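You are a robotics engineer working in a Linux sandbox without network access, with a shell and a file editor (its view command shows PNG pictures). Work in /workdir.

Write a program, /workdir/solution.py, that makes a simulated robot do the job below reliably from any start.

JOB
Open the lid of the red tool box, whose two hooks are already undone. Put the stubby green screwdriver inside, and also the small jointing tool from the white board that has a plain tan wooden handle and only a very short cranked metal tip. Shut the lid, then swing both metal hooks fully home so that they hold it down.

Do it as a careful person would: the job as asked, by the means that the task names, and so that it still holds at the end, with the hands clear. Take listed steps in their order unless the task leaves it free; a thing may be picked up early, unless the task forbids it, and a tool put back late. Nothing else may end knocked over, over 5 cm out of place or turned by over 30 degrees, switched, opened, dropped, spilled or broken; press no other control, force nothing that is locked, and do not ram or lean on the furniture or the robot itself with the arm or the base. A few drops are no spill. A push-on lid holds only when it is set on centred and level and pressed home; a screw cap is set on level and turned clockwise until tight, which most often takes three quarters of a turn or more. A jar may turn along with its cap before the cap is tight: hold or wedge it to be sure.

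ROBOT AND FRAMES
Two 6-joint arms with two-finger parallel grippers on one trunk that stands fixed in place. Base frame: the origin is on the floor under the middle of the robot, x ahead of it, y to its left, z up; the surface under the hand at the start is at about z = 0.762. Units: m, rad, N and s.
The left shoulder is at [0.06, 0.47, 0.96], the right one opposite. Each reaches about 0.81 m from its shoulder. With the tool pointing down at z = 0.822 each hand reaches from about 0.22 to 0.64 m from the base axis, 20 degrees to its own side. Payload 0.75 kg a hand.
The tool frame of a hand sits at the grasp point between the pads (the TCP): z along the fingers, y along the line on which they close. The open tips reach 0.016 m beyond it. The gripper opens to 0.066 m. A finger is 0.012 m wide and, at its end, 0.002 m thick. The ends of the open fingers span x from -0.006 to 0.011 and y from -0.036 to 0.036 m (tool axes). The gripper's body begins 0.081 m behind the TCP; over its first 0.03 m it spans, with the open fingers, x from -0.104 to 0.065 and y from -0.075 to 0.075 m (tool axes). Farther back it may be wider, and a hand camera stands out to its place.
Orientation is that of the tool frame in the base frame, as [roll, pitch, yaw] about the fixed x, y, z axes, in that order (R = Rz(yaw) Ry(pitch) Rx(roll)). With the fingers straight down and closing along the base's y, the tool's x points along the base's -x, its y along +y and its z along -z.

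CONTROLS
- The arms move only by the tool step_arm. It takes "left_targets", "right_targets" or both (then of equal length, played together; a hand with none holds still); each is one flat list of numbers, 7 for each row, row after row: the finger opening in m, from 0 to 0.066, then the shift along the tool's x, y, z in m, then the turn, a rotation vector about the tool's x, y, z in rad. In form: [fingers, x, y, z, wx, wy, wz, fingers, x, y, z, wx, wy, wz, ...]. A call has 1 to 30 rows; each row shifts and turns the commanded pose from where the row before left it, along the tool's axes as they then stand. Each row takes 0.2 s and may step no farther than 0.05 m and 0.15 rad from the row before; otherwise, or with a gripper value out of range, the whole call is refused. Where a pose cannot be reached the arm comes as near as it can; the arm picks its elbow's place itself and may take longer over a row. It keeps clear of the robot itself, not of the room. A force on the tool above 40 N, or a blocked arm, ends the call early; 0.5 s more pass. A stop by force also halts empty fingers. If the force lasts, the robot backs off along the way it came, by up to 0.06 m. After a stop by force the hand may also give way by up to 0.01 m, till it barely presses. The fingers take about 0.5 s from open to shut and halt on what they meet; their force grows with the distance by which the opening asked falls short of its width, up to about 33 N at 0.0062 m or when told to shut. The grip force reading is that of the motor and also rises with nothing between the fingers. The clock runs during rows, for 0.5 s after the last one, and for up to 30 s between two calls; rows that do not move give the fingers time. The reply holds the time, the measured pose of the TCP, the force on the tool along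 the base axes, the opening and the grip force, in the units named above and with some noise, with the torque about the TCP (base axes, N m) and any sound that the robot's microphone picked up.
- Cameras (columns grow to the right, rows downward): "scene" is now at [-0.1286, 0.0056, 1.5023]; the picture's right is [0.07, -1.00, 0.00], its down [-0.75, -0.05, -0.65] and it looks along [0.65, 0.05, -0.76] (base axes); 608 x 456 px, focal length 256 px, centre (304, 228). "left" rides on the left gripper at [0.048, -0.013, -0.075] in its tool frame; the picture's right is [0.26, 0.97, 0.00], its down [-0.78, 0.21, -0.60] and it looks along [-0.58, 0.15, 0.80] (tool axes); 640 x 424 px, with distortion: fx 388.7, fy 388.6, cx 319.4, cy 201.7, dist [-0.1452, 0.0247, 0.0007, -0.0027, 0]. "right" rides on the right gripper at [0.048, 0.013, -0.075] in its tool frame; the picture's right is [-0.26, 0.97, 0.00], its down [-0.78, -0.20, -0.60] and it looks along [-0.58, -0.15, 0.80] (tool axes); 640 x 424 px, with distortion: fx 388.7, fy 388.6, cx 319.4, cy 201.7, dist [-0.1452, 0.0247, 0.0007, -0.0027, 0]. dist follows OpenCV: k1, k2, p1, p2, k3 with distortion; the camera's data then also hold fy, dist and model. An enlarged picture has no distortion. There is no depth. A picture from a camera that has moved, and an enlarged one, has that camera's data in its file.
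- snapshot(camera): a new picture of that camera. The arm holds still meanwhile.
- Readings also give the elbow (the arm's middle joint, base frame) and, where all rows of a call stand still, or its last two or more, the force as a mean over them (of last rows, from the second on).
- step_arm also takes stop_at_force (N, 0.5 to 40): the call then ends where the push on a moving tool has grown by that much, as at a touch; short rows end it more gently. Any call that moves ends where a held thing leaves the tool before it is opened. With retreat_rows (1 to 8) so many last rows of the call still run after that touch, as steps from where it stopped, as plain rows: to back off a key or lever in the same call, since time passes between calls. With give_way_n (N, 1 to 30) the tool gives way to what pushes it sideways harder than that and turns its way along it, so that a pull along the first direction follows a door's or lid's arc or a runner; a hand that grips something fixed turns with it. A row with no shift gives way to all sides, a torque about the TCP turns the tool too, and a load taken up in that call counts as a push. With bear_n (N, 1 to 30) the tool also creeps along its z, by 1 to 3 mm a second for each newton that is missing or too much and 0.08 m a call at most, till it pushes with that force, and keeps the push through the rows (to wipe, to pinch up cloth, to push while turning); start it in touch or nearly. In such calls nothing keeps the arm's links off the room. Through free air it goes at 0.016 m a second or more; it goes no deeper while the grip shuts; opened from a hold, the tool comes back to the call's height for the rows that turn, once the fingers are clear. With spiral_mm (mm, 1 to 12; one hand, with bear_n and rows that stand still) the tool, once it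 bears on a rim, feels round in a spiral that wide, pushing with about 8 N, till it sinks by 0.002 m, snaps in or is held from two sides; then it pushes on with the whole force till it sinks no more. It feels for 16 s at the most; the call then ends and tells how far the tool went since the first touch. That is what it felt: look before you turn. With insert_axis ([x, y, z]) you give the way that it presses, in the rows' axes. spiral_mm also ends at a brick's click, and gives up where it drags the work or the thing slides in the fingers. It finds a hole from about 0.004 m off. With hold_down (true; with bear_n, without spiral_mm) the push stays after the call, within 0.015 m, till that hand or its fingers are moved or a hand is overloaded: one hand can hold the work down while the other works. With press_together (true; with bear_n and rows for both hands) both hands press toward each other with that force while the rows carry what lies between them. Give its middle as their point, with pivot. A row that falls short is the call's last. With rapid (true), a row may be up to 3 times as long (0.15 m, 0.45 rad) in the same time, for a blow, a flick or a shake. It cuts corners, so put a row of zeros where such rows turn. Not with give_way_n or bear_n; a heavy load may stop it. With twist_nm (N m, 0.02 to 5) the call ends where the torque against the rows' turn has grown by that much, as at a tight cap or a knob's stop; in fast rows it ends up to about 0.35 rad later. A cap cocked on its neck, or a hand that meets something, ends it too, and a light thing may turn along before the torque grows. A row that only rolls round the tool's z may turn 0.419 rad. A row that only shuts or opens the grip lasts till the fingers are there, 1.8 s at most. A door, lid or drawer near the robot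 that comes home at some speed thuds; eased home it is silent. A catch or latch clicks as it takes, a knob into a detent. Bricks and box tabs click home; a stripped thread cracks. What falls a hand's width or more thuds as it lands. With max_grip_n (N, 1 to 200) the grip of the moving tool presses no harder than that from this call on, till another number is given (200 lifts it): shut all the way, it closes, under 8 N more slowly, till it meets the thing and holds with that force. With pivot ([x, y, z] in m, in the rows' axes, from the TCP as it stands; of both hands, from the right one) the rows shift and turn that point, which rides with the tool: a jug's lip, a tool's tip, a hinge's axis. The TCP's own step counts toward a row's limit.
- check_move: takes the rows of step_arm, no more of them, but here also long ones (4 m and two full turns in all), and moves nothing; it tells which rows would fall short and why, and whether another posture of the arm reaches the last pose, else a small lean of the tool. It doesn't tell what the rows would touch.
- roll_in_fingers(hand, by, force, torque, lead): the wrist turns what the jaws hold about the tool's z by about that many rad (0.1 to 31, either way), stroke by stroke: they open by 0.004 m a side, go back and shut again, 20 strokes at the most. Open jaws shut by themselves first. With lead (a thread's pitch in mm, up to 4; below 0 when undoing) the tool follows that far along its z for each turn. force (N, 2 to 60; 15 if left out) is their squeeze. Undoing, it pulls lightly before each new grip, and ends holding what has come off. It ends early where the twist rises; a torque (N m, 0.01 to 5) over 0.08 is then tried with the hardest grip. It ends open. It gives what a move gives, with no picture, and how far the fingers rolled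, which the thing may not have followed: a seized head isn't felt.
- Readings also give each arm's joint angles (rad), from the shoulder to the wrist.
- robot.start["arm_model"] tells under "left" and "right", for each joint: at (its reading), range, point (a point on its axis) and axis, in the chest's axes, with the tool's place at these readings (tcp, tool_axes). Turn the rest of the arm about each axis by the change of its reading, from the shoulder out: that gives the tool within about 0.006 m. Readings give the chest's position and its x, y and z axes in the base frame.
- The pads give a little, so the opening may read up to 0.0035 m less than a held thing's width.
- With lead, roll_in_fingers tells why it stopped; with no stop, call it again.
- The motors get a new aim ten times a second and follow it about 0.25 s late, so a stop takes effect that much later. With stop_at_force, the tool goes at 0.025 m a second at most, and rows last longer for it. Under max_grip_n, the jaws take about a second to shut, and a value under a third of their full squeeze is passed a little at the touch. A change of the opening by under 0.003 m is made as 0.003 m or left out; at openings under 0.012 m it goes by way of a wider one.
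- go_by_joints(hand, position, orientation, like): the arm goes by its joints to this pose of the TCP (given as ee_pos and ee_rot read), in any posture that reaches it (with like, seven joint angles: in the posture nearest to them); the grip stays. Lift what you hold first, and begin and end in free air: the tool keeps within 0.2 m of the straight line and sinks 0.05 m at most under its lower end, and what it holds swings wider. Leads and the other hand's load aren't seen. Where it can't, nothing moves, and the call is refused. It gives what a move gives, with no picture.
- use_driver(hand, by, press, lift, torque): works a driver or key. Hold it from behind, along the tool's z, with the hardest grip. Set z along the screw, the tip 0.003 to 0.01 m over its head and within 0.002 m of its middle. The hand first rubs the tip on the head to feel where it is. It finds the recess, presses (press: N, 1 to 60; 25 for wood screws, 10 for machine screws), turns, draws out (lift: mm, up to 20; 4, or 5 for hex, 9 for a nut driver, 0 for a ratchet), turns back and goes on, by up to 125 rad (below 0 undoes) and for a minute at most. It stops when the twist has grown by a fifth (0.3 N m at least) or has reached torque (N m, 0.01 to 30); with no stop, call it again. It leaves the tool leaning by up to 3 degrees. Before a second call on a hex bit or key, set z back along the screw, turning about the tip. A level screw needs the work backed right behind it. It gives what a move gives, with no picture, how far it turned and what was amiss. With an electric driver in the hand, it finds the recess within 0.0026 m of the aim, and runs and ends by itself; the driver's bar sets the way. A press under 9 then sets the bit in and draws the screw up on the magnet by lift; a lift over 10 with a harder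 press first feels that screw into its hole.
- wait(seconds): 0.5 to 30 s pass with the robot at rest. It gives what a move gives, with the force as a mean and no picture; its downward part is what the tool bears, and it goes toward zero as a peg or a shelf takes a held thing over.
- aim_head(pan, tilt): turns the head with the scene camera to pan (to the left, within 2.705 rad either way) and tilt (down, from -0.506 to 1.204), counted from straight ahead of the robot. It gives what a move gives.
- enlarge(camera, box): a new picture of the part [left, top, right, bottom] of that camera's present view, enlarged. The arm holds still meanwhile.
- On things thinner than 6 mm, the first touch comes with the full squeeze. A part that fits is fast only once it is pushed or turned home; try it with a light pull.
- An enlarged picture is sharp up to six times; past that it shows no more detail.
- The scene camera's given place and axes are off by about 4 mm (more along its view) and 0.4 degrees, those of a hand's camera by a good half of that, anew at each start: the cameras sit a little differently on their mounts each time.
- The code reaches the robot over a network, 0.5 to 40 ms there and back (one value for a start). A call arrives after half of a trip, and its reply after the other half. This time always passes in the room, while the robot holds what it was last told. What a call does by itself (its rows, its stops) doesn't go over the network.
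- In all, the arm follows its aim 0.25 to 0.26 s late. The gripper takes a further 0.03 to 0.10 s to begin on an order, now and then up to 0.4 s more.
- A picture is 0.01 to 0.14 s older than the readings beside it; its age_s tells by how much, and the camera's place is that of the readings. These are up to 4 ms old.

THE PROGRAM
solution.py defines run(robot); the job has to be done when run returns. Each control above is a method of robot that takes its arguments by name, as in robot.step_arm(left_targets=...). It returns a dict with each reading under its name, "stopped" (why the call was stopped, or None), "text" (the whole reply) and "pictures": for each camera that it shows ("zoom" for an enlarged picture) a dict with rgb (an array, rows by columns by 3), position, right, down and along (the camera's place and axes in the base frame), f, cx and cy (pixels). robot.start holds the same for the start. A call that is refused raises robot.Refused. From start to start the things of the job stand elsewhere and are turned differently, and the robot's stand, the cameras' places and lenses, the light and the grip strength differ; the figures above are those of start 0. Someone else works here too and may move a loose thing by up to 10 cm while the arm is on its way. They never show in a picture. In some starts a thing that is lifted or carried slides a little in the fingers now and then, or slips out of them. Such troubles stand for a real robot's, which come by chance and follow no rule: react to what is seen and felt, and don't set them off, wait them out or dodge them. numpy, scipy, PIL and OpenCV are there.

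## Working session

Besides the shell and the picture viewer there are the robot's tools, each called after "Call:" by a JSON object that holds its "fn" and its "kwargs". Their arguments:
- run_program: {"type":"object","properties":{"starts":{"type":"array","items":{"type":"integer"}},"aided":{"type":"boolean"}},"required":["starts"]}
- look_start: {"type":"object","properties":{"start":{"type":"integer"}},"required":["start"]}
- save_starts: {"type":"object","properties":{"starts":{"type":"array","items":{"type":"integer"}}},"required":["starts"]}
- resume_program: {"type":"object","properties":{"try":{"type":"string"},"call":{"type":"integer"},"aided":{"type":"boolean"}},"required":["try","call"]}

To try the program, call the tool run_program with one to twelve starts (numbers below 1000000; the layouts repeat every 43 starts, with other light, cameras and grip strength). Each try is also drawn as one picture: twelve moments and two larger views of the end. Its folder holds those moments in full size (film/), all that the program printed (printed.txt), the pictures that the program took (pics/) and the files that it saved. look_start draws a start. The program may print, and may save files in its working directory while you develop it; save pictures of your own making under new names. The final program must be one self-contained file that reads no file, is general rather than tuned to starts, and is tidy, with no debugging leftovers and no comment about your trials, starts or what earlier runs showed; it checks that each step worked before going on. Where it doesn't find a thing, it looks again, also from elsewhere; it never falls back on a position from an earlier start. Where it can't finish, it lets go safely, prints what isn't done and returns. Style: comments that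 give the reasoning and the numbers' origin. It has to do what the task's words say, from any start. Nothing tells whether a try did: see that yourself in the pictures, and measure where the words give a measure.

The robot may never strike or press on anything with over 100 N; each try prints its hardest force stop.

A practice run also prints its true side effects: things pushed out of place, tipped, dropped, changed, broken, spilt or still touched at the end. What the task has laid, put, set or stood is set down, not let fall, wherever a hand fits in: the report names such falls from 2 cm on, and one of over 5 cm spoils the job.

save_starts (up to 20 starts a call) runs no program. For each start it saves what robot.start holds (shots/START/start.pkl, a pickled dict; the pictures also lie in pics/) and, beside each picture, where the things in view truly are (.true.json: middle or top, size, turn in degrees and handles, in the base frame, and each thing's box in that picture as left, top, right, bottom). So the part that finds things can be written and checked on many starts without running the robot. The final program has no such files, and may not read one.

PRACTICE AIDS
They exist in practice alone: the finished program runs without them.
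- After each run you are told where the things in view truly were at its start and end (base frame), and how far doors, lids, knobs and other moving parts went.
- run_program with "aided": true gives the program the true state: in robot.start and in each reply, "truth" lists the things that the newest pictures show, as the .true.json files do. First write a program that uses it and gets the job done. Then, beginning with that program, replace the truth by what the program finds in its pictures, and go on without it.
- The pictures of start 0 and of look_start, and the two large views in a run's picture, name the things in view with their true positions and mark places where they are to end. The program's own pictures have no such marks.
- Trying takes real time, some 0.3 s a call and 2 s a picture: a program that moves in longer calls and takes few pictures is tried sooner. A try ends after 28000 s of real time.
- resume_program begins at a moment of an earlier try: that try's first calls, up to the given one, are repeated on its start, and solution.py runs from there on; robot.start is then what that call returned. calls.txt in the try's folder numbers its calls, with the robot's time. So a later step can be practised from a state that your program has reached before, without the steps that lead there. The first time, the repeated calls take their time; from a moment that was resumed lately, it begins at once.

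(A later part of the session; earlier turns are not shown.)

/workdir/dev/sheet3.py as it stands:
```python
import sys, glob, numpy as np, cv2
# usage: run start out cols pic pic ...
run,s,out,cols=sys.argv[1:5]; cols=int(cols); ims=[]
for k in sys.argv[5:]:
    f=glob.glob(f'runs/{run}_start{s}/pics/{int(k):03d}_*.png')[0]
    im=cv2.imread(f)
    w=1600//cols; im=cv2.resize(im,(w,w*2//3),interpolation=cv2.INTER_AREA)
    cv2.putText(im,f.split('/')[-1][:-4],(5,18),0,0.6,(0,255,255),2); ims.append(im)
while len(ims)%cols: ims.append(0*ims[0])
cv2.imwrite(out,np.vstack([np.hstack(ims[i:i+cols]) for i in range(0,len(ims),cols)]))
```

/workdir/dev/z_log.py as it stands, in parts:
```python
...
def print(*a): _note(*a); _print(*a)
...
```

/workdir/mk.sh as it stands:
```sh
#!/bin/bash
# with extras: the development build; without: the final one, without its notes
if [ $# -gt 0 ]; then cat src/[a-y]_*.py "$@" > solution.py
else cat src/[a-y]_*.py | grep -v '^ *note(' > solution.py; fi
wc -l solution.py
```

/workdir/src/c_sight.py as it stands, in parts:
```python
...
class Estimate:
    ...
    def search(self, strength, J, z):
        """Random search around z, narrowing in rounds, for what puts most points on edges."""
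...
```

Call:
{"fn": "run_program", "kwargs": {"starts": [1111,1112,1113,1114,1115,1116,1117,1118,1119,1120,1121,1122], "aided": true}}

```text
start 1111: the program ran to its end; ended at 427 s after 189 calls; force stops 0; side effects: none; picture: runs/060_start1111/film.png
truly, at the start (base frame, m): tool box lid middle [0.36, 0.052, 0.915], turned to -0.0 degrees (shut 0.0, open 105.0); stubby screwdriver middle [0.38, 0.41, 0.939], turned -90.0 degrees; tool box middle [0.36, 0.052, 0.822], turned 73.0 degrees; short jointer middle [0.674, -0.233, 0.792], turned 67.0 degrees; left tool box hook middle [0.417, -0.115, 0.869], turned to 50.3 degrees (shut 0.0, open 80.0); lid middle [0.38, 0.41, 0.921], turned -90.0 degrees; emulsion tin middle [0.38, 0.41, 0.84], turned -90.0 degrees
truly, at the end (base frame, m): tool box lid middle [0.36, 0.057, 0.915], turned to -0.0 degrees (shut 0.0, open 105.0); tool box middle [0.359, 0.057, 0.822], turned 73.0 degrees; right tool box hook middle [0.494, 0.141, 0.889], turned to 0.0 degrees (shut 0.0, open 80.0); left tool box hook middle [0.425, -0.087, 0.889], turned to 0.0 degrees (shut 0.0, open 80.0); lid middle [0.38, 0.41, 0.921], turned -90.0 degrees; emulsion tin middle [0.38, 0.41, 0.84], turned -90.0 degrees
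truly, parts that move: tool box lid turns from 0 (shut) to 105 (open) degrees: -0 at the start, -0 to 105 on the way, -0 at the end; left tool box hook turns from 0 (shut) to 80 (open) degrees: 50.3 at the start, -0 to 51.8 on the way, 0 at the end; right tool box hook turns from 0 (shut) to 80 (open) degrees: 50.5 at the start, -0 to 51.9 on the way, 0 at the end; safety drawer slides from 0 (shut) to 330 (open) mm: 0 at the start, 0 to 0 on the way, 0 at the end
Both tools are in the box, the lid is shut and both hooks are home. The box stands 0.5 cm from its place.

start 1112: the program ran to its end; ended at 406 s after 189 calls; force stops 0; side effects: none; picture: runs/060_start1112/film.png
truly, at the start (base frame, m): tool box lid middle [0.358, 0.018, 0.915], turned to -0.0 degrees (shut 0.0, open 105.0); stubby screwdriver middle [0.38, 0.36, 0.939], turned -90.0 degrees; tool box middle [0.358, 0.018, 0.822], turned -106.0 degrees; short jointer middle [0.674, -0.283, 0.792], turned 67.0 degrees; right tool box hook middle [0.219, -0.091, 0.869], turned to 50.3 degrees (shut 0.0, open 80.0); left tool box hook middle [0.296, 0.184, 0.869], turned to 50.3 degrees (shut 0.0, open 80.0); lid middle [0.38, 0.36, 0.921], turned -90.0 degrees; emulsion tin middle [0.38, 0.36, 0.84], turned -90.0 degrees; tan rag middle [0.563, -0.064, 0.765], its own corners [[0.588, 0.028, 0.769], [0.509, -0.094, 0.763], [0.59, -0.152, 0.767], [0.51, -0.032, 0.763]], 62% lying open
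truly, at the end (base frame, m): tool box lid middle [0.359, 0.02, 0.915], turned to -0.0 degrees (shut 0.0, open 105.0); tool box middle [0.359, 0.02, 0.822], turned -106.0 degrees; right tool box hook middle [0.226, -0.065, 0.889], turned to 0.0 degrees (shut 0.0, open 80.0); left tool box hook middle [0.292, 0.164, 0.889], turned to 0.0 degrees (shut 0.0, open 80.0); lid middle [0.38, 0.36, 0.921], turned -90.0 degrees; emulsion tin middle [0.38, 0.36, 0.84], turned -90.0 degrees
truly, parts that move: tool box lid turns from 0 (shut) to 105 (open) degrees: -0 at the start, -0 to 105 on the way, -0 at the end; right tool box hook turns from 0 (shut) to 80 (open) degrees: 50.3 at the start, -0 to 52 on the way, 0 at the end; left tool box hook turns from 0 (shut) to 80 (open) degrees: 50.3 at the start, -0 to 51.9 on the way, 0 at the end; fixings drawer slides from 0 (shut) to 330 (open) mm: 0 at the start, 0 to 0 on the way, 0 at the end; safety drawer slides from 0 (shut) to 330 (open) mm: 0 at the start, 0 to 0 on the way, 0 at the end
Both tools are in the box, the lid is shut and both hooks are home. The box stands 0.5 cm from its place.

start 1113: the program ran to its end; ended at 425 s after 192 calls; force stops 0; side effects: none; picture: runs/060_start1113/film.png
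truly, at the start (base frame, m): tool box lid middle [0.373, -0.072, 0.915], turned to -0.0 degrees (shut 0.0, open 105.0); stubby screwdriver middle [0.38, 0.26, 0.939], turned -90.0 degrees; tool box middle [0.373, -0.072, 0.822], turned -89.0 degrees; short jointer middle [0.674, -0.383, 0.792], turned 67.0 degrees; right tool box hook middle [0.272, -0.217, 0.869], turned to 50.3 degrees (shut 0.0, open 80.0); left tool box hook middle [0.265, 0.068, 0.869], turned to 50.3 degrees (shut 0.0, open 80.0); lid middle [0.38, 0.26, 0.921], turned -90.0 degrees; emulsion tin middle [0.38, 0.26, 0.84], turned -90.0 degrees
truly, at the end (base frame, m): tool box lid middle [0.376, -0.071, 0.915], turned to -0.0 degrees (shut 0.0, open 105.0); tool box middle [0.376, -0.071, 0.822], turned -89.0 degrees; right tool box hook middle [0.274, -0.192, 0.889], turned to 0.0 degrees (shut 0.0, open 80.0); left tool box hook middle [0.27, 0.047, 0.889], turned to 0.0 degrees (shut 0.0, open 80.0); lid middle [0.38, 0.26, 0.921], turned -90.0 degrees
truly, parts that move: tool box lid turns from 0 (shut) to 105 (open) degrees: -0 at the start, -0 to 105 on the way, -0 at the end; right tool box hook turns from 0 (shut) to 80 (open) degrees: 50.3 at the start, -0 to 52.3 on the way, 0 at the end; left tool box hook turns from 0 (shut) to 80 (open) degrees: 50.3 at the start, -0 to 52.2 on the way, 0 at the end
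Both tools are in the box, the lid is shut and both hooks are home. The box stands 0.4 cm from its place.

start 1114: the program ran to its end; ended at 468 s after 189 calls; force stops 0; side effects: none; picture: runs/060_start1114/film.png
truly, at the start (base frame, m): tool box lid middle [0.413, -0.161, 0.915], turned to -0.0 degrees (shut 0.0, open 105.0); stubby screwdriver middle [0.38, 0.26, 0.939], turned -90.0 degrees; tool box middle [0.413, -0.161, 0.822], turned 110.0 degrees; short jointer middle [0.674, -0.383, 0.792], turned 67.0 degrees; lid middle [0.38, 0.26, 0.921], turned -90.0 degrees; emulsion tin middle [0.38, 0.26, 0.84], turned -90.0 degrees
truly, at the end (base frame, m): tool box lid middle [0.414, -0.166, 0.915], turned to -0.0 degrees (shut 0.0, open 105.0); tool box middle [0.414, -0.166, 0.822], turned 110.0 degrees; right tool box hook middle [0.473, -0.019, 0.89], turned to 0.0 degrees (shut 0.0, open 80.0); left tool box hook middle [0.552, -0.243, 0.89], turned to 0.0 degrees (shut 0.0, open 80.0); lid middle [0.38, 0.26, 0.921], turned -90.0 degrees
truly, parts that move: tool box lid turns from 0 (shut) to 105 (open) degrees: -0 at the start, -0 to 105 on the way, -0 at the end; right tool box hook turns from 0 (shut) to 80 (open) degrees: 50.4 at the start, -0 to 52 on the way, 0 at the end; left tool box hook turns from 0 (shut) to 80 (open) degrees: 50.1 at the start, -0 to 51.9 on the way, 0 at the end
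Both tools are in the box, the lid is shut and both hooks are home. The box stands 0.5 cm from its place.

start 1115: the program ran to its end; ended at 457 s after 213 calls; force stops 0; side effects: none; picture: runs/060_start1115/film.png
truly, at the start (base frame, m): tool box lid middle [0.417, -0.069, 0.915], turned to -0.0 degrees (shut 0.0, open 105.0); stubby screwdriver middle [0.38, 0.31, 0.939], turned -90.0 degrees; tool box middle [0.417, -0.069, 0.822], turned 81.0 degrees; short jointer middle [0.674, -0.333, 0.792], turned 67.0 degrees; lid middle [0.38, 0.31, 0.921], turned -90.0 degrees; emulsion tin middle [0.38, 0.31, 0.84], turned -90.0 degrees
truly, at the end (base frame, m): tool box lid middle [0.398, -0.064, 0.915], turned to -0.0 degrees (shut 0.0, open 105.0); tool box middle [0.398, -0.064, 0.822], turned 86.0 degrees; right tool box hook middle [0.511, 0.047, 0.889], turned to 0.0 degrees (shut 0.0, open 80.0); left tool box hook middle [0.493, -0.19, 0.889], turned to 0.0 degrees (shut 0.0, open 80.0); lid middle [0.38, 0.31, 0.921], turned -90.0 degrees; emulsion tin middle [0.38, 0.31, 0.84], turned -90.0 degrees
truly, parts that move: tool box lid turns from 0 (shut) to 105 (open) degrees: -0 at the start, -0 to 105 on the way, -0 at the end; right tool box hook turns from 0 (shut) to 80 (open) degrees: 50.2 at the start, -0 to 52 on the way, 0 at the end; left tool box hook turns from 0 (shut) to 80 (open) degrees: 50.4 at the start, -0 to 51.9 on the way, 0 at the end
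Both tools are in the box, the lid is shut and both hooks are home. The box stands 1.9 cm from its place.

start 1116: the program ran to its end; ended at 405 s after 192 calls; force stops 0; side effects: none; picture: runs/060_start1116/film.png
truly, at the start (base frame, m): tool box lid middle [0.39, 0.016, 0.915], turned to -0.0 degrees (shut 0.0, open 105.0); stubby screwdriver middle [0.38, 0.41, 0.939], turned -90.0 degrees; tool box middle [0.39, 0.016, 0.822], turned -79.0 degrees; short jointer middle [0.674, -0.233, 0.792], turned 67.0 degrees; right tool box hook middle [0.316, -0.145, 0.869], turned to 50.3 degrees (shut 0.0, open 80.0); left tool box hook middle [0.259, 0.135, 0.869], turned to 50.3 degrees (shut 0.0, open 80.0); lid middle [0.38, 0.41, 0.921], turned -90.0 degrees; emulsion tin middle [0.38, 0.41, 0.84], turned -90.0 degrees
truly, at the end (base frame, m): tool box lid middle [0.392, 0.014, 0.915], turned to -0.0 degrees (shut 0.0, open 105.0); tool box middle [0.392, 0.014, 0.822], turned -79.0 degrees; right tool box hook middle [0.313, -0.123, 0.889], turned to 0.0 degrees (shut 0.0, open 80.0); left tool box hook middle [0.267, 0.111, 0.889], turned to 0.0 degrees (shut 0.0, open 80.0); lid middle [0.38, 0.41, 0.921], turned -90.0 degrees; emulsion tin middle [0.38, 0.41, 0.84], turned -90.0 degrees
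truly, parts that move: tool box lid turns from 0 (shut) to 105 (open) degrees: -0 at the start, -0 to 105 on the way, -0 at the end; right tool box hook turns from 0 (shut) to 80 (open) degrees: 50.3 at the start, -0 to 52.1 on the way, 0 at the end; left tool box hook turns from 0 (shut) to 80 (open) degrees: 50.3 at the start, -0 to 52 on the way, 0 at the end; safety drawer slides from 0 (shut) to 330 (open) mm: 0 at the start, 0 to 0 on the way, 0 at the end
Both tools are in the box, the lid is shut and both hooks are home. The box stands 0.2 cm from its place.

start 1117: the program ran to its end; ended at 464 s after 215 calls; force stops 0; side effects: none; picture: runs/060_start1117/film.png
truly, at the start (base frame, m): tool box lid middle [0.347, -0.074, 0.915], turned to -0.0 degrees (shut 0.0, open 105.0); stubby screwdriver middle [0.38, 0.31, 0.939], turned -90.0 degrees; tool box middle [0.347, -0.074, 0.822], turned -96.0 degrees; short jointer middle [0.674, -0.333, 0.792], turned 67.0 degrees; right tool box hook middle [0.229, -0.205, 0.869], turned to 50.3 degrees (shut 0.0, open 80.0); left tool box hook middle [0.258, 0.078, 0.869], turned to 50.3 degrees (shut 0.0, open 80.0); lid middle [0.38, 0.31, 0.921], turned -90.0 degrees; emulsion tin middle [0.38, 0.31, 0.84], turned -90.0 degrees
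truly, at the end (base frame, m): tool box lid middle [0.353, -0.07, 0.915], turned to -0.0 degrees (shut 0.0, open 105.0); tool box middle [0.353, -0.07, 0.822], turned -96.0 degrees; right tool box hook middle [0.236, -0.177, 0.889], turned to 0.0 degrees (shut 0.0, open 80.0); left tool box hook middle [0.263, 0.06, 0.889], turned to 0.0 degrees (shut 0.0, open 80.0); lid middle [0.38, 0.31, 0.921], turned -90.0 degrees; emulsion tin middle [0.38, 0.31, 0.84], turned -90.0 degrees
truly, parts that move: tool box lid turns from 0 (shut) to 105 (open) degrees: -0 at the start, -0 to 105 on the way, -0 at the end; right tool box hook turns from 0 (shut) to 80 (open) degrees: 50.3 at the start, -0 to 52.1 on the way, 0 at the end; left tool box hook turns from 0 (shut) to 80 (open) degrees: 50.3 at the start, -0 to 52 on the way, 0 at the end
Trying again, as stopped in row 5 (left hand): the held thing left the tool; the commanded pose is now the measured one.
Both tools are in the box, the lid is shut and both hooks are home. The box stands 0.5 cm from its place.

start 1118: the program ran to its end; ended at 473 s after 212 calls; force stops 0; side effects: none; picture: runs/060_start1118/film.png
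truly, at the start (base frame, m): tool box lid middle [0.407, 0.034, 0.915], turned to -0.0 degrees (shut 0.0, open 105.0); stubby screwdriver middle [0.38, 0.41, 0.939], turned -90.0 degrees; tool box middle [0.407, 0.034, 0.822], turned 73.0 degrees; short jointer middle [0.674, -0.233, 0.792], turned 67.0 degrees; lid middle [0.38, 0.41, 0.921], turned -90.0 degrees; emulsion tin middle [0.38, 0.41, 0.84], turned -90.0 degrees
truly, at the end (base frame, m): tool box lid middle [0.391, 0.036, 0.915], turned to -0.0 degrees (shut 0.0, open 105.0); tool box middle [0.391, 0.036, 0.822], turned 79.0 degrees; right tool box hook middle [0.515, 0.134, 0.889], turned to 0.0 degrees (shut 0.0, open 80.0); left tool box hook middle [0.471, -0.1, 0.889], turned to 0.0 degrees (shut 0.0, open 80.0); lid middle [0.38, 0.41, 0.921], turned -90.0 degrees; emulsion tin middle [0.38, 0.41, 0.84], turned -90.0 degrees
truly, parts that move: tool box lid turns from 0 (shut) to 105 (open) degrees: -0 at the start, -0 to 105 on the way, -0 at the end; left tool box hook turns from 0 (shut) to 80 (open) degrees: 50.3 at the start, -0 to 52 on the way, 0 at the end; right tool box hook turns from 0 (shut) to 80 (open) degrees: 50.3 at the start, -0 to 52 on the way, 0 at the end
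Both tools are in the box, the lid is shut and both hooks are home. The box stands 1.8 cm from its place.

start 1119: the program ran to its end; ended at 399 s after 190 calls; force stops 0; side effects: none; picture: runs/060_start1119/film.png
truly, at the start (base frame, m): tool box lid middle [0.354, -0.129, 0.915], turned to -0.0 degrees (shut 0.0, open 105.0); stubby screwdriver middle [0.38, 0.21, 0.939], turned -90.0 degrees; tool box middle [0.354, -0.129, 0.822], turned 90.0 degrees; short jointer middle [0.674, -0.433, 0.792], turned 67.0 degrees; left tool box hook middle [0.457, -0.272, 0.869], turned to 50.3 degrees (shut 0.0, open 80.0); lid middle [0.38, 0.21, 0.921], turned -90.0 degrees; emulsion tin middle [0.38, 0.21, 0.84], turned -90.0 degrees
truly, at the end (base frame, m): tool box lid middle [0.351, -0.124, 0.915], turned to -0.0 degrees (shut 0.0, open 105.0); tool box middle [0.351, -0.124, 0.822], turned 90.0 degrees; right tool box hook middle [0.456, -0.005, 0.889], turned to 0.0 degrees (shut 0.0, open 80.0); left tool box hook middle [0.454, -0.243, 0.889], turned to 0.0 degrees (shut 0.0, open 80.0); lid middle [0.38, 0.21, 0.921], turned -90.0 degrees
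truly, parts that move: tool box lid turns from 0 (shut) to 105 (open) degrees: -0 at the start, -0 to 105 on the way, -0 at the end; left tool box hook turns from 0 (shut) to 80 (open) degrees: 50.3 at the start, -0 to 51.8 on the way, 0 at the end; right tool box hook turns from 0 (shut) to 80 (open) degrees: 50.5 at the start, -0 to 51.8 on the way, 0 at the end
Both tools are in the box, the lid is shut and both hooks are home. The box stands 0.5 cm from its place.

start 1120: the program ran to its end; ended at 415 s after 187 calls; force stops 0; side effects: none; picture: runs/060_start1120/film.png
truly, at the start (base frame, m): tool box lid middle [0.448, 0.042, 0.916], turned to -0.0 degrees (shut 0.0, open 105.0); stubby screwdriver middle [0.38, 0.41, 0.939], turned -90.0 degrees; tool box middle [0.449, 0.042, 0.822], turned -89.0 degrees; short jointer middle [0.674, -0.233, 0.792], turned 67.0 degrees; right tool box hook middle [0.347, -0.103, 0.869], turned to 50.2 degrees (shut 0.0, open 80.0); left tool box hook middle [0.341, 0.183, 0.869], turned to 50.9 degrees (shut 0.0, open 80.0); lid middle [0.38, 0.41, 0.921], turned -90.0 degrees; emulsion tin middle [0.38, 0.41, 0.84], turned -90.0 degrees
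truly, at the end (base frame, m): tool box lid middle [0.453, 0.04, 0.916], turned to -0.0 degrees (shut 0.0, open 105.0); tool box middle [0.454, 0.04, 0.823], turned -89.0 degrees; right tool box hook middle [0.351, -0.081, 0.889], turned to 0.0 degrees (shut 0.0, open 80.0); left tool box hook middle [0.346, 0.157, 0.889], turned to 0.0 degrees (shut 0.0, open 80.0); lid middle [0.38, 0.41, 0.921], turned -90.0 degrees; emulsion tin middle [0.38, 0.41, 0.84], turned -90.0 degrees
truly, parts that move: tool box lid turns from 0 (shut) to 105 (open) degrees: -0 at the start, -0 to 105 on the way, -0 at the end; right tool box hook turns from 0 (shut) to 80 (open) degrees: 50.2 at the start, -0 to 52.3 on the way, 0 at the end; left tool box hook turns from 0 (shut) to 80 (open) degrees: 50.9 at the start, -0 to 52.8 on the way, 0 at the end
Both tools are in the box, the lid is shut and both hooks are home. The box stands 0.3 cm from its place.

start 1121: the program ran to its end; ended at 400 s after 187 calls; force stops 0; side effects: none; picture: runs/060_start1121/film.png
truly, at the start (base frame, m): tool box lid middle [0.38, -0.142, 0.915], turned to -0.0 degrees (shut 0.0, open 105.0); stubby screwdriver middle [0.38, 0.26, 0.939], turned -90.0 degrees; tool box middle [0.38, -0.142, 0.822], turned -84.0 degrees; short jointer middle [0.674, -0.383, 0.792], turned 67.0 degrees; right tool box hook middle [0.29, -0.294, 0.869], turned to 50.3 degrees (shut 0.0, open 80.0); left tool box hook middle [0.262, -0.01, 0.869], turned to 50.3 degrees (shut 0.0, open 80.0); lid middle [0.38, 0.26, 0.921], turned -90.0 degrees; emulsion tin middle [0.38, 0.26, 0.84], turned -90.0 degrees
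truly, at the end (base frame, m): tool box lid middle [0.385, -0.14, 0.915], turned to -0.0 degrees (shut 0.0, open 105.0); tool box middle [0.385, -0.14, 0.822], turned -85.0 degrees; right tool box hook middle [0.292, -0.268, 0.889], turned to 0.0 degrees (shut 0.0, open 80.0); left tool box hook middle [0.27, -0.031, 0.889], turned to 0.0 degrees (shut 0.0, open 80.0); lid middle [0.38, 0.26, 0.921], turned -90.0 degrees
truly, parts that move: tool box lid turns from 0 (shut) to 105 (open) degrees: -0 at the start, -0 to 105 on the way, -0 at the end; right tool box hook turns from 0 (shut) to 80 (open) degrees: 50.3 at the start, -0 to 52 on the way, 0 at the end; left tool box hook turns from 0 (shut) to 80 (open) degrees: 50.3 at the start, -0 to 51.9 on the way, 0 at the end; safety drawer slides from 0 (shut) to 330 (open) mm: 0 at the start, 0 to 0 on the way, 0 at the end
Both tools are in the box, the lid is shut and both hooks are home. The box stands 0.6 cm from its place.

start 1122: the program ran to its end; ended at 527 s after 237 calls; force stops 0; side effects: none; picture: runs/060_start1122/film.png
truly, at the start (base frame, m): tool box lid middle [0.388, -0.139, 0.915], turned to -0.0 degrees (shut 0.0, open 105.0); stubby screwdriver middle [0.38, 0.21, 0.939], turned -90.0 degrees; tool box middle [0.388, -0.139, 0.822], turned 69.0 degrees; short jointer middle [0.674, -0.433, 0.792], turned 67.0 degrees; left tool box hook middle [0.433, -0.31, 0.869], turned to 50.3 degrees (shut 0.0, open 80.0); lid middle [0.38, 0.21, 0.921], turned -90.0 degrees; emulsion tin middle [0.38, 0.21, 0.84], turned -90.0 degrees
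truly, at the end (base frame, m): tool box lid middle [0.386, -0.129, 0.915], turned to -0.0 degrees (shut 0.0, open 105.0); tool box middle [0.386, -0.129, 0.822], turned 88.0 degrees; right tool box hook middle [0.494, -0.014, 0.889], turned to 0.0 degrees (shut 0.0, open 80.0); left tool box hook middle [0.486, -0.252, 0.889], turned to 0.0 degrees (shut 0.0, open 80.0); lid middle [0.38, 0.21, 0.921], turned -90.0 degrees
truly, parts that move: tool box lid turns from 0 (shut) to 105 (open) degrees: -0 at the start, -0 to 105 on the way, -0 at the end; left tool box hook turns from 0 (shut) to 80 (open) degrees: 50.3 at the start, -0 to 52.1 on the way, 0 at the end; right tool box hook turns from 0 (shut) to 80 (open) degrees: 50.3 at the start, -0 to 52.2 on the way, 0 at the end
Trying again, as the jointer is not where it was.
Both tools are in the box, the lid is shut and both hooks are home. The box stands 1.2 cm from its place.
```

```bash
cd /workdir; grep -h -B6 -A24 "not where it was" runs/060_start1122/notes.txt | grep -v "learn\|survey\|tin \|lid " | cut -c1-170; echo; grep -h "inside" runs/060_*/notes.txt | awk '{print $3}' | sort | tr '\n' ' '; echo; grep -h "rival" runs/060_*/notes.txt | python -c "
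import sys,re
for l in sys.stdin:
    s=float(re.search(r'spot ([\d.]+)',l).group(1)); r=l.split('rival')[1].split()
    if float(r[0])>s+0.015 or s<0.38: print(s,r)
"
```

```text
[132]   spot 0.44 [ 0.644 -0.446  0.793  1.159  0.   ] [-13.2  -4.6   0.9] rival 0.43 0 0
[133]   truth short jointer [0.674, -0.433, 0.792] -> [0.698, -0.415, 0.792] 66.0
[133]   settle 1 1.0
[134]   spot 0.34 [ 0.648 -0.435  0.793  1.027  0.   ] [12.1  0.6 -0.1] rival 0.4 6 15
[134] Trying again, as the jointer is not where it was.
[139] > find jointer
[140]   match 0 0.55 [ 0.683 -0.432  0.784  1.044  0.   ]
[143]   confirm 0.69 [ 0.669 -0.417  0.793  1.092  0.   ] 0.7991 67.0
[147] room 4 7 False
[147] > stow jointer
[147] > pick jointer
[150]   spot 0.55 [ 0.669 -0.414  0.793  1.108  0.   ] [ 2.5  1.2 -0.2] rival 0.55 0 0
[153]   spot 0.44 [ 0.663 -0.429  0.793  1.118  0.   ] [-15.9  -1.6   0.3] rival 0.44 4 1
[154]   settle 1 2.5
[155]   spot 0.43 [ 0.66  -0.434  0.793  1.123  0.   ] [-6.4  0.1 -0. ] rival 0.43 0 0
[157]   settle 1 1.8
[158] lower [-2.8 -0.7 -1.7]
[160] grip jointer 0.0236

0.46 0.52 0.55 0.55 0.59 0.62 0.62 0.63 0.64 0.66 0.67 0.71 0.72 0.78 0.78 0.86 0.88 0.88 0.89 0.9 0.9 0.9 0.92 0.96 
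0.44 ['0.46', '6', '0']
0.34 ['0.4', '6', '15']
```

```bash
cd /workdir && ./mk.sh && python /tmp/unused.py; awk 'length>100 {print FILENAME": "FNR": "length}' solution.py; cp solution.py final_v3.py; diff final_v2.py final_v3.py | grep '^>' | head -70
```

```text
2151 solution.py
def run
undefined set()
>     points, ways = [np.zeros((0, 3))], [np.zeros((0, 3))]      # from inside, none faces it
>     def matches(self, yaws, overs, count=1, solids=()):
>         """The best few matches as (score, state), the best first.  Tries every third pixel.
> 
>         What would have to lie behind one of the solids is only that solid's own edges.
>         """
>         (layers, *pixels), weights = self.probes(states)
>         y, x = grid(*[self.PIXEL * np.arange(-n, n, 3)] * 2)
>         moves = np.c_[x, -y, 0 * x]
>         in_sight = ~hidden(self.top.eye, self.middle + moves, solids)
>         for state, *own in zip(states, layers, *np.clip(pixels, n, len(self.top.rgb) - n)):
>             scores = likeness(np.tensordot(weights, values, 1)).ravel() * in_sight
>             found.append((scores.max(), state + np.r_[moves[scores.argmax()], 0, 0]))
> SHADE = 0.07                       # about what the shade in the box takes off a score
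>         self.rescues = dict.fromkeys(TOOLS, 0)             # tries to take it from within the box
>         """The best few matches as (score, state).  A lost tool is seldom far from where it was."""
>         solids = box_solids(self.box, self.lid, handle=False, hooks=False) + tin_solids(self.tin)
>         found = ToolSearch(picture, tool, middle, radius).matches(yaws, tool.overs, 3, solids)
>             (score + SHADE * self.in_box(state)
>         """Corrects a tool's place from a hand's picture, where it should score at least so much.
> 
>         Of a tool close by, so little shows that its bare place may score that much too.  So a
>         clearly better match to one side, or far along, also means that it has been moved.
>         """
>         lies = yaw_of(pose) + degrees(-10, 10, 5), [pose[2, 2] < 0]
>         (score, state), (rival, elsewhere) = (
>             ToolSearch(picture, tool, pose[:3, 3], far).matches(*lies)[0] for far in (radius, 0.06))
>         along, aside, _ = np.abs((elsewhere - state)[:3] @ turn(2, state[3])[:3, :3])
>         moved = rival > score + 0.03 and (aside > 0.008 or along > tool.half / 2)
>         if moved or score + SHADE * self.in_box(state) < least:
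>         pose = lying(tool, state) if score > 0.37 and self.in_box(state) else self.find(tool, SURE)
>         self.rescues[tool] += fallen_in
>         if fallen_in and (not plan or self.rescues[tool] > 3):     # no hand fits in there
>         except (Trouble, robot.Refused, ValueError) as trouble:    # the last: a degenerate fit
```

Call:
{"fn": "run_program", "kwargs": {"starts": [736,737,738,739,740,741,742,751,752,756,763,768]}}

```text
start 736: the program ran to its end; ended at 400 s after 186 calls; force stops 0; side effects: none; picture: runs/061_start736/film.png
truly, at the start (base frame, m): tool box lid middle [0.358, -0.041, 0.915], turned to -0.0 degrees (shut 0.0, open 105.0); stubby screwdriver middle [0.38, 0.31, 0.939], turned -90.0 degrees; tool box middle [0.358, -0.041, 0.822], turned -107.0 degrees; short jointer middle [0.674, -0.333, 0.792], turned 67.0 degrees; right tool box hook middle [0.217, -0.147, 0.869], turned to 50.3 degrees (shut 0.0, open 80.0); left tool box hook middle [0.299, 0.126, 0.869], turned to 50.3 degrees (shut 0.0, open 80.0); lid middle [0.38, 0.31, 0.921], turned -90.0 degrees; emulsion tin middle [0.38, 0.31, 0.84], turned -90.0 degrees; tan rag middle [0.563, -0.114, 0.765], its own corners [[0.588, -0.022, 0.769], [0.509, -0.144, 0.763], [0.59, -0.202, 0.767], [0.51, -0.082, 0.763]], 62% lying open
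truly, at the end (base frame, m): tool box lid middle [0.361, -0.044, 0.915], turned to -0.0 degrees (shut 0.0, open 105.0); tool box middle [0.362, -0.045, 0.822], turned -107.0 degrees; right tool box hook middle [0.227, -0.129, 0.889], turned to 0.0 degrees (shut 0.0, open 80.0); left tool box hook middle [0.296, 0.1, 0.889], turned to 0.0 degrees (shut 0.0, open 80.0); lid middle [0.38, 0.31, 0.921], turned -90.0 degrees; emulsion tin middle [0.38, 0.31, 0.84], turned -90.0 degrees
truly, parts that move: tool box lid turns from 0 (shut) to 105 (open) degrees: -0 at the start, -0 to 105 on the way, -0 at the end; right tool box hook turns from 0 (shut) to 80 (open) degrees: 50.3 at the start, -0 to 51.9 on the way, 0 at the end; left tool box hook turns from 0 (shut) to 80 (open) degrees: 50.3 at the start, -0 to 51.8 on the way, 0 at the end
Both tools are in the box, the lid is shut and both hooks are home. The box stands 0.5 cm from its place.

start 737: the program ran to its end; ended at 546 s after 227 calls; force stops 0; side effects: none; picture: runs/061_start737/film.png
truly, at the start (base frame, m): tool box lid middle [0.415, -0.211, 0.915], turned to -0.0 degrees (shut 0.0, open 105.0); stubby screwdriver middle [0.43, 0.16, 0.939], turned -90.0 degrees; tool box middle [0.415, -0.211, 0.822], turned 127.0 degrees; short jointer middle [0.724, -0.483, 0.792], turned 67.0 degrees; lid middle [0.43, 0.16, 0.921], turned -90.0 degrees
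truly, at the end (base frame, m): tool box lid middle [0.397, -0.202, 0.915], turned to -0.0 degrees (shut 0.0, open 105.0); tool box middle [0.397, -0.202, 0.822], turned 108.0 degrees; right tool box hook middle [0.459, -0.054, 0.888], turned to 5.7 degrees (shut 0.0, open 80.0); left tool box hook middle [0.532, -0.284, 0.889], turned to 0.0 degrees (shut 0.0, open 80.0)
truly, parts that move: tool box lid turns from 0 (shut) to 105 (open) degrees: -0 at the start, -0 to 105 on the way, -0 at the end; left tool box hook turns from 0 (shut) to 80 (open) degrees: 50.2 at the start, -0 to 52.6 on the way, 0 at the end; right tool box hook turns from 0 (shut) to 80 (open) degrees: 50.4 at the start, 2.5 to 52.6 on the way, 5.7 at the end; safety drawer slides from 0 (shut) to 330 (open) mm: 0 at the start, 0 to 0 on the way, 0 at the end; fixings drawer slides from 0 (shut) to 330 (open) mm: 0 at the start, 0 to 0 on the way, 0 at the end
Trying again, as stopped in row 5 (left hand): the held thing left the tool; the commanded pose is now the measured one.
Both tools are in the box, the lid is shut and both hooks are home. The box stands 2.0 cm from its place.

start 738: the program ran to its end; ended at 407 s after 191 calls; force stops 0; side effects: none; picture: runs/061_start738/film.png
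truly, at the start (base frame, m): tool box lid middle [0.378, -0.105, 0.915], turned to -0.0 degrees (shut 0.0, open 105.0); stubby screwdriver middle [0.38, 0.31, 0.939], turned -90.0 degrees; tool box middle [0.378, -0.105, 0.822], turned -95.0 degrees; short jointer middle [0.674, -0.333, 0.792], turned 67.0 degrees; right tool box hook middle [0.261, -0.238, 0.869], turned to 50.3 degrees (shut 0.0, open 80.0); left tool box hook middle [0.287, 0.046, 0.869], turned to 50.3 degrees (shut 0.0, open 80.0); lid middle [0.38, 0.31, 0.921], turned -90.0 degrees; emulsion tin middle [0.38, 0.31, 0.84], turned -90.0 degrees
truly, at the end (base frame, m): tool box lid middle [0.381, -0.107, 0.915], turned to -0.0 degrees (shut 0.0, open 105.0); tool box middle [0.381, -0.107, 0.822], turned -95.0 degrees; right tool box hook middle [0.267, -0.216, 0.889], turned to 0.0 degrees (shut 0.0, open 80.0); left tool box hook middle [0.288, 0.021, 0.889], turned to 0.0 degrees (shut 0.0, open 80.0); lid middle [0.38, 0.31, 0.921], turned -90.0 degrees; emulsion tin middle [0.38, 0.31, 0.84], turned -90.0 degrees
truly, parts that move: tool box lid turns from 0 (shut) to 105 (open) degrees: -0 at the start, -0 to 105 on the way, -0 at the end; right tool box hook turns from 0 (shut) to 80 (open) degrees: 50.3 at the start, -0 to 52 on the way, 0 at the end; left tool box hook turns from 0 (shut) to 80 (open) degrees: 50.3 at the start, -0 to 51.9 on the way, 0 at the end
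Both tools are in the box, the lid is shut and both hooks are home. The box stands 0.3 cm from its place.

start 739: the program ran to its end; ended at 415 s after 188 calls; force stops 0; side effects: none; picture: runs/061_start739/film.png
truly, at the start (base frame, m): tool box lid middle [0.377, -0.083, 0.915], turned to -0.0 degrees (shut 0.0, open 105.0); stubby screwdriver middle [0.38, 0.31, 0.939], turned -90.0 degrees; tool box middle [0.377, -0.083, 0.822], turned -92.0 degrees; short jointer middle [0.674, -0.333, 0.792], turned 67.0 degrees; right tool box hook middle [0.268, -0.222, 0.869], turned to 50.3 degrees (shut 0.0, open 80.0); left tool box hook middle [0.277, 0.063, 0.869], turned to 50.3 degrees (shut 0.0, open 80.0); lid middle [0.38, 0.31, 0.921], turned -90.0 degrees; emulsion tin middle [0.38, 0.31, 0.84], turned -90.0 degrees; tan rag middle [0.563, -0.114, 0.765], its own corners [[0.588, -0.022, 0.769], [0.509, -0.144, 0.763], [0.59, -0.202, 0.767], [0.51, -0.082, 0.763]], 62% lying open
truly, at the end (base frame, m): tool box lid middle [0.38, -0.086, 0.915], turned to -0.0 degrees (shut 0.0, open 105.0); tool box middle [0.381, -0.086, 0.822], turned -92.0 degrees; right tool box hook middle [0.272, -0.202, 0.889], turned to 0.0 degrees (shut 0.0, open 80.0); left tool box hook middle [0.28, 0.036, 0.889], turned to 0.0 degrees (shut 0.0, open 80.0); lid middle [0.38, 0.31, 0.921], turned -90.0 degrees; emulsion tin middle [0.38, 0.31, 0.84], turned -90.0 degrees
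truly, parts that move: tool box lid turns from 0 (shut) to 105 (open) degrees: -0 at the start, -0 to 105 on the way, -0 at the end; right tool box hook turns from 0 (shut) to 80 (open) degrees: 50.3 at the start, -0 to 52 on the way, 0 at the end; left tool box hook turns from 0 (shut) to 80 (open) degrees: 50.3 at the start, -0 to 51.9 on the way, 0 at the end
Both tools are in the box, the lid is shut and both hooks are home. The box stands 0.3 cm from its place.

start 740: the program ran to its end; ended at 416 s after 188 calls; force stops 0; side effects: none; picture: runs/061_start740/film.png
truly, at the start (base frame, m): tool box lid middle [0.356, -0.088, 0.915], turned to -0.0 degrees (shut 0.0, open 105.0); stubby screwdriver middle [0.38, 0.31, 0.939], turned -90.0 degrees; tool box middle [0.356, -0.088, 0.822], turned -96.0 degrees; short jointer middle [0.674, -0.333, 0.792], turned 67.0 degrees; right tool box hook middle [0.237, -0.219, 0.869], turned to 50.3 degrees (shut 0.0, open 80.0); left tool box hook middle [0.267, 0.065, 0.869], turned to 50.3 degrees (shut 0.0, open 80.0); lid middle [0.38, 0.31, 0.921], turned -90.0 degrees; emulsion tin middle [0.38, 0.31, 0.84], turned -90.0 degrees; tan rag middle [0.563, -0.114, 0.765], its own corners [[0.588, -0.022, 0.769], [0.509, -0.144, 0.763], [0.59, -0.202, 0.767], [0.51, -0.082, 0.763]], 62% lying open
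truly, at the end (base frame, m): tool box lid middle [0.36, -0.09, 0.915], turned to -0.0 degrees (shut 0.0, open 105.0); tool box middle [0.36, -0.09, 0.822], turned -96.0 degrees; right tool box hook middle [0.243, -0.197, 0.889], turned to 0.0 degrees (shut 0.0, open 80.0); left tool box hook middle [0.269, 0.04, 0.889], turned to 0.0 degrees (shut 0.0, open 80.0); lid middle [0.38, 0.31, 0.921], turned -90.0 degrees; emulsion tin middle [0.38, 0.31, 0.84], turned -90.0 degrees
truly, parts that move: tool box lid turns from 0 (shut) to 105 (open) degrees: -0 at the start, -0 to 105 on the way, -0 at the end; right tool box hook turns from 0 (shut) to 80 (open) degrees: 50.3 at the start, -0 to 52.2 on the way, 0 at the end; left tool box hook turns from 0 (shut) to 80 (open) degrees: 50.3 at the start, -0 to 52.1 on the way, 0 at the end
Both tools are in the box, the lid is shut and both hooks are home. The box stands 0.4 cm from its place.

start 741: the program ran to its end; ended at 499 s after 212 calls; force stops 0; side effects: none; picture: runs/061_start741/film.png
truly, at the start (base frame, m): tool box lid middle [0.376, 0.058, 0.915], turned to -0.0 degrees (shut 0.0, open 105.0); stubby screwdriver middle [0.38, 0.36, 0.939], turned -90.0 degrees; tool box middle [0.376, 0.058, 0.822], turned 51.0 degrees; short jointer middle [0.674, -0.283, 0.792], turned 67.0 degrees; lid middle [0.38, 0.36, 0.921], turned -90.0 degrees; emulsion tin middle [0.38, 0.36, 0.84], turned -90.0 degrees
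truly, at the end (base frame, m): tool box lid middle [0.377, 0.056, 0.915], turned to -0.0 degrees (shut 0.0, open 105.0); tool box middle [0.376, 0.056, 0.822], turned 75.0 degrees; right tool box hook middle [0.509, 0.143, 0.889], turned to 0.0 degrees (shut 0.0, open 80.0); left tool box hook middle [0.445, -0.086, 0.889], turned to 0.0 degrees (shut 0.0, open 80.0); lid middle [0.379, 0.361, 0.921], turned -90.0 degrees; emulsion tin middle [0.38, 0.361, 0.84], turned -90.0 degrees
truly, parts that move: tool box lid turns from 0 (shut) to 105 (open) degrees: -0 at the start, -0 to 105 on the way, -0 at the end; right tool box hook turns from 0 (shut) to 80 (open) degrees: 50.3 at the start, -0 to 53.2 on the way, 0 at the end; left tool box hook turns from 0 (shut) to 80 (open) degrees: 50.3 at the start, -0 to 52.2 on the way, 0 at the end
Both tools are in the box, the lid is shut and both hooks are home. The box stands 0.0 cm from its place.

start 742: the program ran to its end; ended at 597 s after 272 calls; force stops 0; side effects: none; picture: runs/061_start742/film.png
truly, at the start (base frame, m): tool box lid middle [0.384, 0.049, 0.915], turned to -0.0 degrees (shut 0.0, open 105.0); stubby screwdriver middle [0.38, 0.41, 0.939], turned -90.0 degrees; tool box middle [0.384, 0.049, 0.822], turned -78.0 degrees; short jointer middle [0.674, -0.233, 0.792], turned 67.0 degrees; right tool box hook middle [0.312, -0.113, 0.869], turned to 50.3 degrees (shut 0.0, open 80.0); left tool box hook middle [0.252, 0.166, 0.869], turned to 50.3 degrees (shut 0.0, open 80.0); lid middle [0.38, 0.41, 0.921], turned -90.0 degrees; emulsion tin middle [0.38, 0.41, 0.84], turned -90.0 degrees
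truly, at the end (base frame, m): tool box lid middle [0.371, 0.031, 0.915], turned to -0.0 degrees (shut 0.0, open 105.0); tool box middle [0.372, 0.031, 0.822], turned -76.0 degrees; right tool box hook middle [0.299, -0.109, 0.889], turned to 0.0 degrees (shut 0.0, open 80.0); left tool box hook middle [0.242, 0.122, 0.889], turned to 0.0 degrees (shut 0.0, open 80.0); lid middle [0.38, 0.41, 0.921], turned -90.0 degrees; emulsion tin middle [0.38, 0.41, 0.84], turned -90.0 degrees
truly, parts that move: tool box lid turns from 0 (shut) to 105 (open) degrees: -0 at the start, -0 to 105 on the way, -0 at the end; right tool box hook turns from 0 (shut) to 80 (open) degrees: 50.3 at the start, -0 to 52.3 on the way, 0 at the end; left tool box hook turns from 0 (shut) to 80 (open) degrees: 50.3 at the start, -0 to 52.2 on the way, 0 at the end; safety drawer slides from 0 (shut) to 330 (open) mm: 0 at the start, 0 to 0 on the way, 0 at the end
Trying again, as stopped in row 8 (left hand): the held thing left the tool; the commanded pose is now the measured one.
Trying again, as stopped in row 5 (right hand): the held thing left the tool; the commanded pose is now the measured one.
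Both tools are in the box, the lid is shut and both hooks are home. The box stands 2.3 cm from its place.

start 751: the program ran to its end; ended at 520 s after 205 calls; force stops 0; side effects: none; picture: runs/061_start751/film.png
truly, at the start (base frame, m): tool box lid middle [0.446, -0.123, 0.915], turned to -0.0 degrees (shut 0.0, open 105.0); stubby screwdriver middle [0.48, 0.21, 0.939], turned -90.0 degrees; tool box middle [0.446, -0.123, 0.822], turned 103.0 degrees; short jointer middle [0.774, -0.433, 0.792], turned 67.0 degrees; lid middle [0.48, 0.21, 0.921], turned -90.0 degrees; emulsion tin middle [0.48, 0.21, 0.84], turned -90.0 degrees
truly, at the end (base frame, m): tool box lid middle [0.426, -0.143, 0.915], turned to -0.0 degrees (shut 0.0, open 105.0); tool box middle [0.426, -0.143, 0.822], turned 103.0 degrees; right tool box hook middle [0.501, -0.004, 0.889], turned to 0.0 degrees (shut 0.0, open 80.0); left tool box hook middle [0.554, -0.236, 0.889], turned to 0.0 degrees (shut 0.0, open 80.0)
truly, parts that move: tool box lid turns from 0 (shut) to 105 (open) degrees: -0 at the start, -0 to 105 on the way, -0 at the end; right tool box hook turns from 0 (shut) to 80 (open) degrees: 50.3 at the start, -0 to 51.9 on the way, 0 at the end; safety drawer slides from 0 (shut) to 330 (open) mm: 0 at the start, 0 to 0 on the way, 0 at the end; left tool box hook turns from 0 (shut) to 80 (open) degrees: 50.5 at the start, -0 to 51.8 on the way, 0 at the end; fixings drawer slides from 0 (shut) to 330 (open) mm: 0 at the start, 0 to 0 on the way, 0 at the end
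Both tools are in the box, the lid is shut and both hooks are home. The box stands 3.1 cm from its place.

start 752: the program ran to its end; ended at 530 s after 222 calls; force stops 1, the hardest at 40 N; side effects: none; picture: runs/061_start752/film.png
truly, at the start (base frame, m): tool box lid middle [0.412, -0.232, 0.915], turned to -0.0 degrees (shut 0.0, open 105.0); stubby screwdriver middle [0.38, 0.11, 0.939], turned -90.0 degrees; tool box middle [0.412, -0.232, 0.822], turned 69.0 degrees; short jointer middle [0.674, -0.533, 0.792], turned 67.0 degrees; lid middle [0.38, 0.11, 0.921], turned -90.0 degrees
truly, at the end (base frame, m): tool box lid middle [0.391, -0.24, 0.915], turned to -0.0 degrees (shut 0.0, open 105.0); tool box middle [0.39, -0.24, 0.822], turned 92.0 degrees; right tool box hook middle [0.491, -0.117, 0.889], turned to 0.0 degrees (shut 0.0, open 80.0); left tool box hook middle [0.498, -0.355, 0.889], turned to 0.0 degrees (shut 0.0, open 80.0); plywood spot board middle [0.36, 0.76, 0.773], turned -90.0 degrees
truly, parts that move: tool box lid turns from 0 (shut) to 105 (open) degrees: -0 at the start, -0 to 105 on the way, -0 at the end; right tool box hook turns from 0 (shut) to 80 (open) degrees: 50.5 at the start, -0 to 52 on the way, 0 at the end; left tool box hook turns from 0 (shut) to 80 (open) degrees: 50.5 at the start, -0 to 52 on the way, 0 at the end
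Trying again, as stopped in row 5 (left hand): the force on the tool passed its limit at 40 N (the readings are from after the stop); the commanded pose is now the measured one.
Both tools are in the box, the lid is shut and both hooks are home. The box stands 2.4 cm from its place.

start 756: the program ran to its end; ended at 557 s after 239 calls; force stops 0; side effects: none; picture: runs/061_start756/film.png
truly, at the start (base frame, m): tool box lid middle [0.445, -0.15, 0.915], turned to -0.0 degrees (shut 0.0, open 105.0); stubby screwdriver middle [0.38, 0.21, 0.939], turned -90.0 degrees; tool box middle [0.445, -0.15, 0.822], turned 80.0 degrees; short jointer middle [0.674, -0.433, 0.792], turned 67.0 degrees; left tool box hook middle [0.522, -0.309, 0.87], turned to 50.1 degrees (shut 0.0, open 80.0); lid middle [0.38, 0.21, 0.921], turned -90.0 degrees; emulsion tin middle [0.38, 0.21, 0.84], turned -90.0 degrees
truly, at the end (base frame, m): tool box lid middle [0.426, -0.157, 0.915], turned to -0.0 degrees (shut 0.0, open 105.0); tool box middle [0.426, -0.157, 0.822], turned 96.0 degrees; right tool box hook middle [0.517, -0.028, 0.89], turned to 0.0 degrees (shut 0.0, open 80.0); left tool box hook middle [0.542, -0.265, 0.89], turned to 0.0 degrees (shut 0.0, open 80.0); lid middle [0.38, 0.21, 0.921], turned -90.0 degrees
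truly, parts that move: tool box lid turns from 0 (shut) to 105 (open) degrees: -0 at the start, -0 to 105 on the way, -0 at the end; left tool box hook turns from 0 (shut) to 80 (open) degrees: 50.1 at the start, -0 to 52.3 on the way, 0 at the end; right tool box hook turns from 0 (shut) to 80 (open) degrees: 50.1 at the start, -0 to 52.4 on the way, 0 at the end; safety drawer slides from 0 (shut) to 330 (open) mm: 0 at the start, 0 to 0 on the way, 0 at the end
Trying again, as stopped in row 5 (right hand): the held thing left the tool; the commanded pose is now the measured one.
Both tools are in the box, the lid is shut and both hooks are home. The box stands 2.4 cm from its place.

start 763: the program ran to its end; ended at 409 s after 190 calls; force stops 0; side effects: none; picture: runs/061_start763/film.png
truly, at the start (base frame, m): tool box lid middle [0.345, -0.066, 0.915], turned to -0.0 degrees (shut 0.0, open 105.0); stubby screwdriver middle [0.38, 0.31, 0.939], turned -90.0 degrees; tool box middle [0.345, -0.066, 0.822], turned -74.0 degrees; short jointer middle [0.674, -0.333, 0.792], turned 67.0 degrees; right tool box hook middle [0.285, -0.232, 0.869], turned to 50.3 degrees (shut 0.0, open 80.0); left tool box hook middle [0.205, 0.042, 0.869], turned to 50.3 degrees (shut 0.0, open 80.0); lid middle [0.38, 0.31, 0.921], turned -90.0 degrees; emulsion tin middle [0.38, 0.31, 0.84], turned -90.0 degrees
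truly, at the end (base frame, m): tool box lid middle [0.349, -0.063, 0.915], turned to -0.0 degrees (shut 0.0, open 105.0); tool box middle [0.349, -0.063, 0.822], turned -73.0 degrees; right tool box hook middle [0.284, -0.207, 0.889], turned to 0.0 degrees (shut 0.0, open 80.0); left tool box hook middle [0.215, 0.021, 0.889], turned to 0.0 degrees (shut 0.0, open 80.0); lid middle [0.38, 0.31, 0.921], turned -90.0 degrees; emulsion tin middle [0.38, 0.31, 0.84], turned -90.0 degrees
truly, parts that move: tool box lid turns from 0 (shut) to 105 (open) degrees: -0 at the start, -0 to 105 on the way, -0 at the end; right tool box hook turns from 0 (shut) to 80 (open) degrees: 50.3 at the start, -0 to 52.1 on the way, 0 at the end; left tool box hook turns from 0 (shut) to 80 (open) degrees: 50.3 at the start, -0 to 52.1 on the way, 0 at the end; safety drawer slides from 0 (shut) to 330 (open) mm: 0 at the start, 0 to 0 on the way, 0 at the end
Both tools are in the box, the lid is shut and both hooks are home. The box stands 0.4 cm from its place.

start 768: the program ran to its end; ended at 408 s after 189 calls; force stops 0; side effects: none; picture: runs/061_start768/film.png
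truly, at the start (base frame, m): tool box lid middle [0.358, 0.018, 0.915], turned to -0.0 degrees (shut 0.0, open 105.0); stubby screwdriver middle [0.38, 0.36, 0.939], turned -90.0 degrees; tool box middle [0.358, 0.018, 0.822], turned -106.0 degrees; short jointer middle [0.674, -0.283, 0.792], turned 67.0 degrees; right tool box hook middle [0.219, -0.091, 0.869], turned to 50.3 degrees (shut 0.0, open 80.0); left tool box hook middle [0.296, 0.184, 0.869], turned to 50.3 degrees (shut 0.0, open 80.0); lid middle [0.38, 0.36, 0.921], turned -90.0 degrees; emulsion tin middle [0.38, 0.36, 0.84], turned -90.0 degrees; tan rag middle [0.563, -0.064, 0.765], its own corners [[0.588, 0.028, 0.769], [0.509, -0.094, 0.763], [0.59, -0.152, 0.767], [0.51, -0.032, 0.763]], 62% lying open
truly, at the end (base frame, m): tool box lid middle [0.363, 0.024, 0.915], turned to -0.0 degrees (shut 0.0, open 105.0); tool box middle [0.363, 0.024, 0.822], turned -106.0 degrees; right tool box hook middle [0.229, -0.06, 0.889], turned to 0.0 degrees (shut 0.0, open 80.0); left tool box hook middle [0.297, 0.168, 0.889], turned to 0.0 degrees (shut 0.0, open 80.0); lid middle [0.38, 0.36, 0.921], turned -90.0 degrees; emulsion tin middle [0.38, 0.36, 0.84], turned -90.0 degrees
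truly, parts that move: tool box lid turns from 0 (shut) to 105 (open) degrees: -0 at the start, -0 to 105 on the way, -0 at the end; right tool box hook turns from 0 (shut) to 80 (open) degrees: 50.3 at the start, -0 to 52 on the way, 0 at the end; left tool box hook turns from 0 (shut) to 80 (open) degrees: 50.3 at the start, -0 to 51.9 on the way, 0 at the end; safety drawer slides from 0 (shut) to 330 (open) mm: 0 at the start, 0 to 0 on the way, 0 at the end; fixings drawer slides from 0 (shut) to 330 (open) mm: 0 at the start, 0 to 0 on the way, 0 at the end
Both tools are in the box, the lid is shut and both hooks are home. The box stands 0.8 cm from its place.
```

```bash
cd /workdir; ls runs/061_start737/pics | grep png | tail -14 | tr '\n' ' '; tail -32 runs/061_start737/calls.txt | tr '\n' ';'; python dev/sheet3.py 061 737 /tmp/s737.png 2 $(ls runs/061_start737/pics | grep "left.png\|right.png" | tail -4 | cut -c1-3)
```

```text
201_right.png 204_zoom.png 205_zoom.png 211_right.png 228_zoom.png 229_zoom.png 234_right.png 243_right.png 247_zoom.png 248_zoom.png 251_left.png 260_left.png 265_zoom.png 266_zoom.png 196 488.2 s step_arm;197 488.2 s snapshot;198 490.2 s step_arm;199 491.8 s step_arm;200 493.7 s step_arm;201 494.8 s step_arm;202 495.9 s step_arm;203 497.6 s step_arm;204 497.7 s check_move;205 500.1 s step_arm;206 500.1 s snapshot;207 500.9 s check_move;208 506.2 s step_arm;209 506.2 s enlarge;210 512.5 s enlarge;211 513.9 s check_move;212 520.2 s step_arm;213 520.2 s snapshot;214 522.0 s step_arm;215 523.6 s step_arm;216 525.7 s step_arm;217 526.8 s step_arm;218 527.9 s step_arm;219 529.8 s step_arm;220 529.9 s check_move;221 531.9 s step_arm;222 531.9 s snapshot;223 532.6 s check_move;224 536.3 s step_arm;225 539.8 s step_arm;226 539.9 s enlarge;227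 546.0 s enlarge;
```

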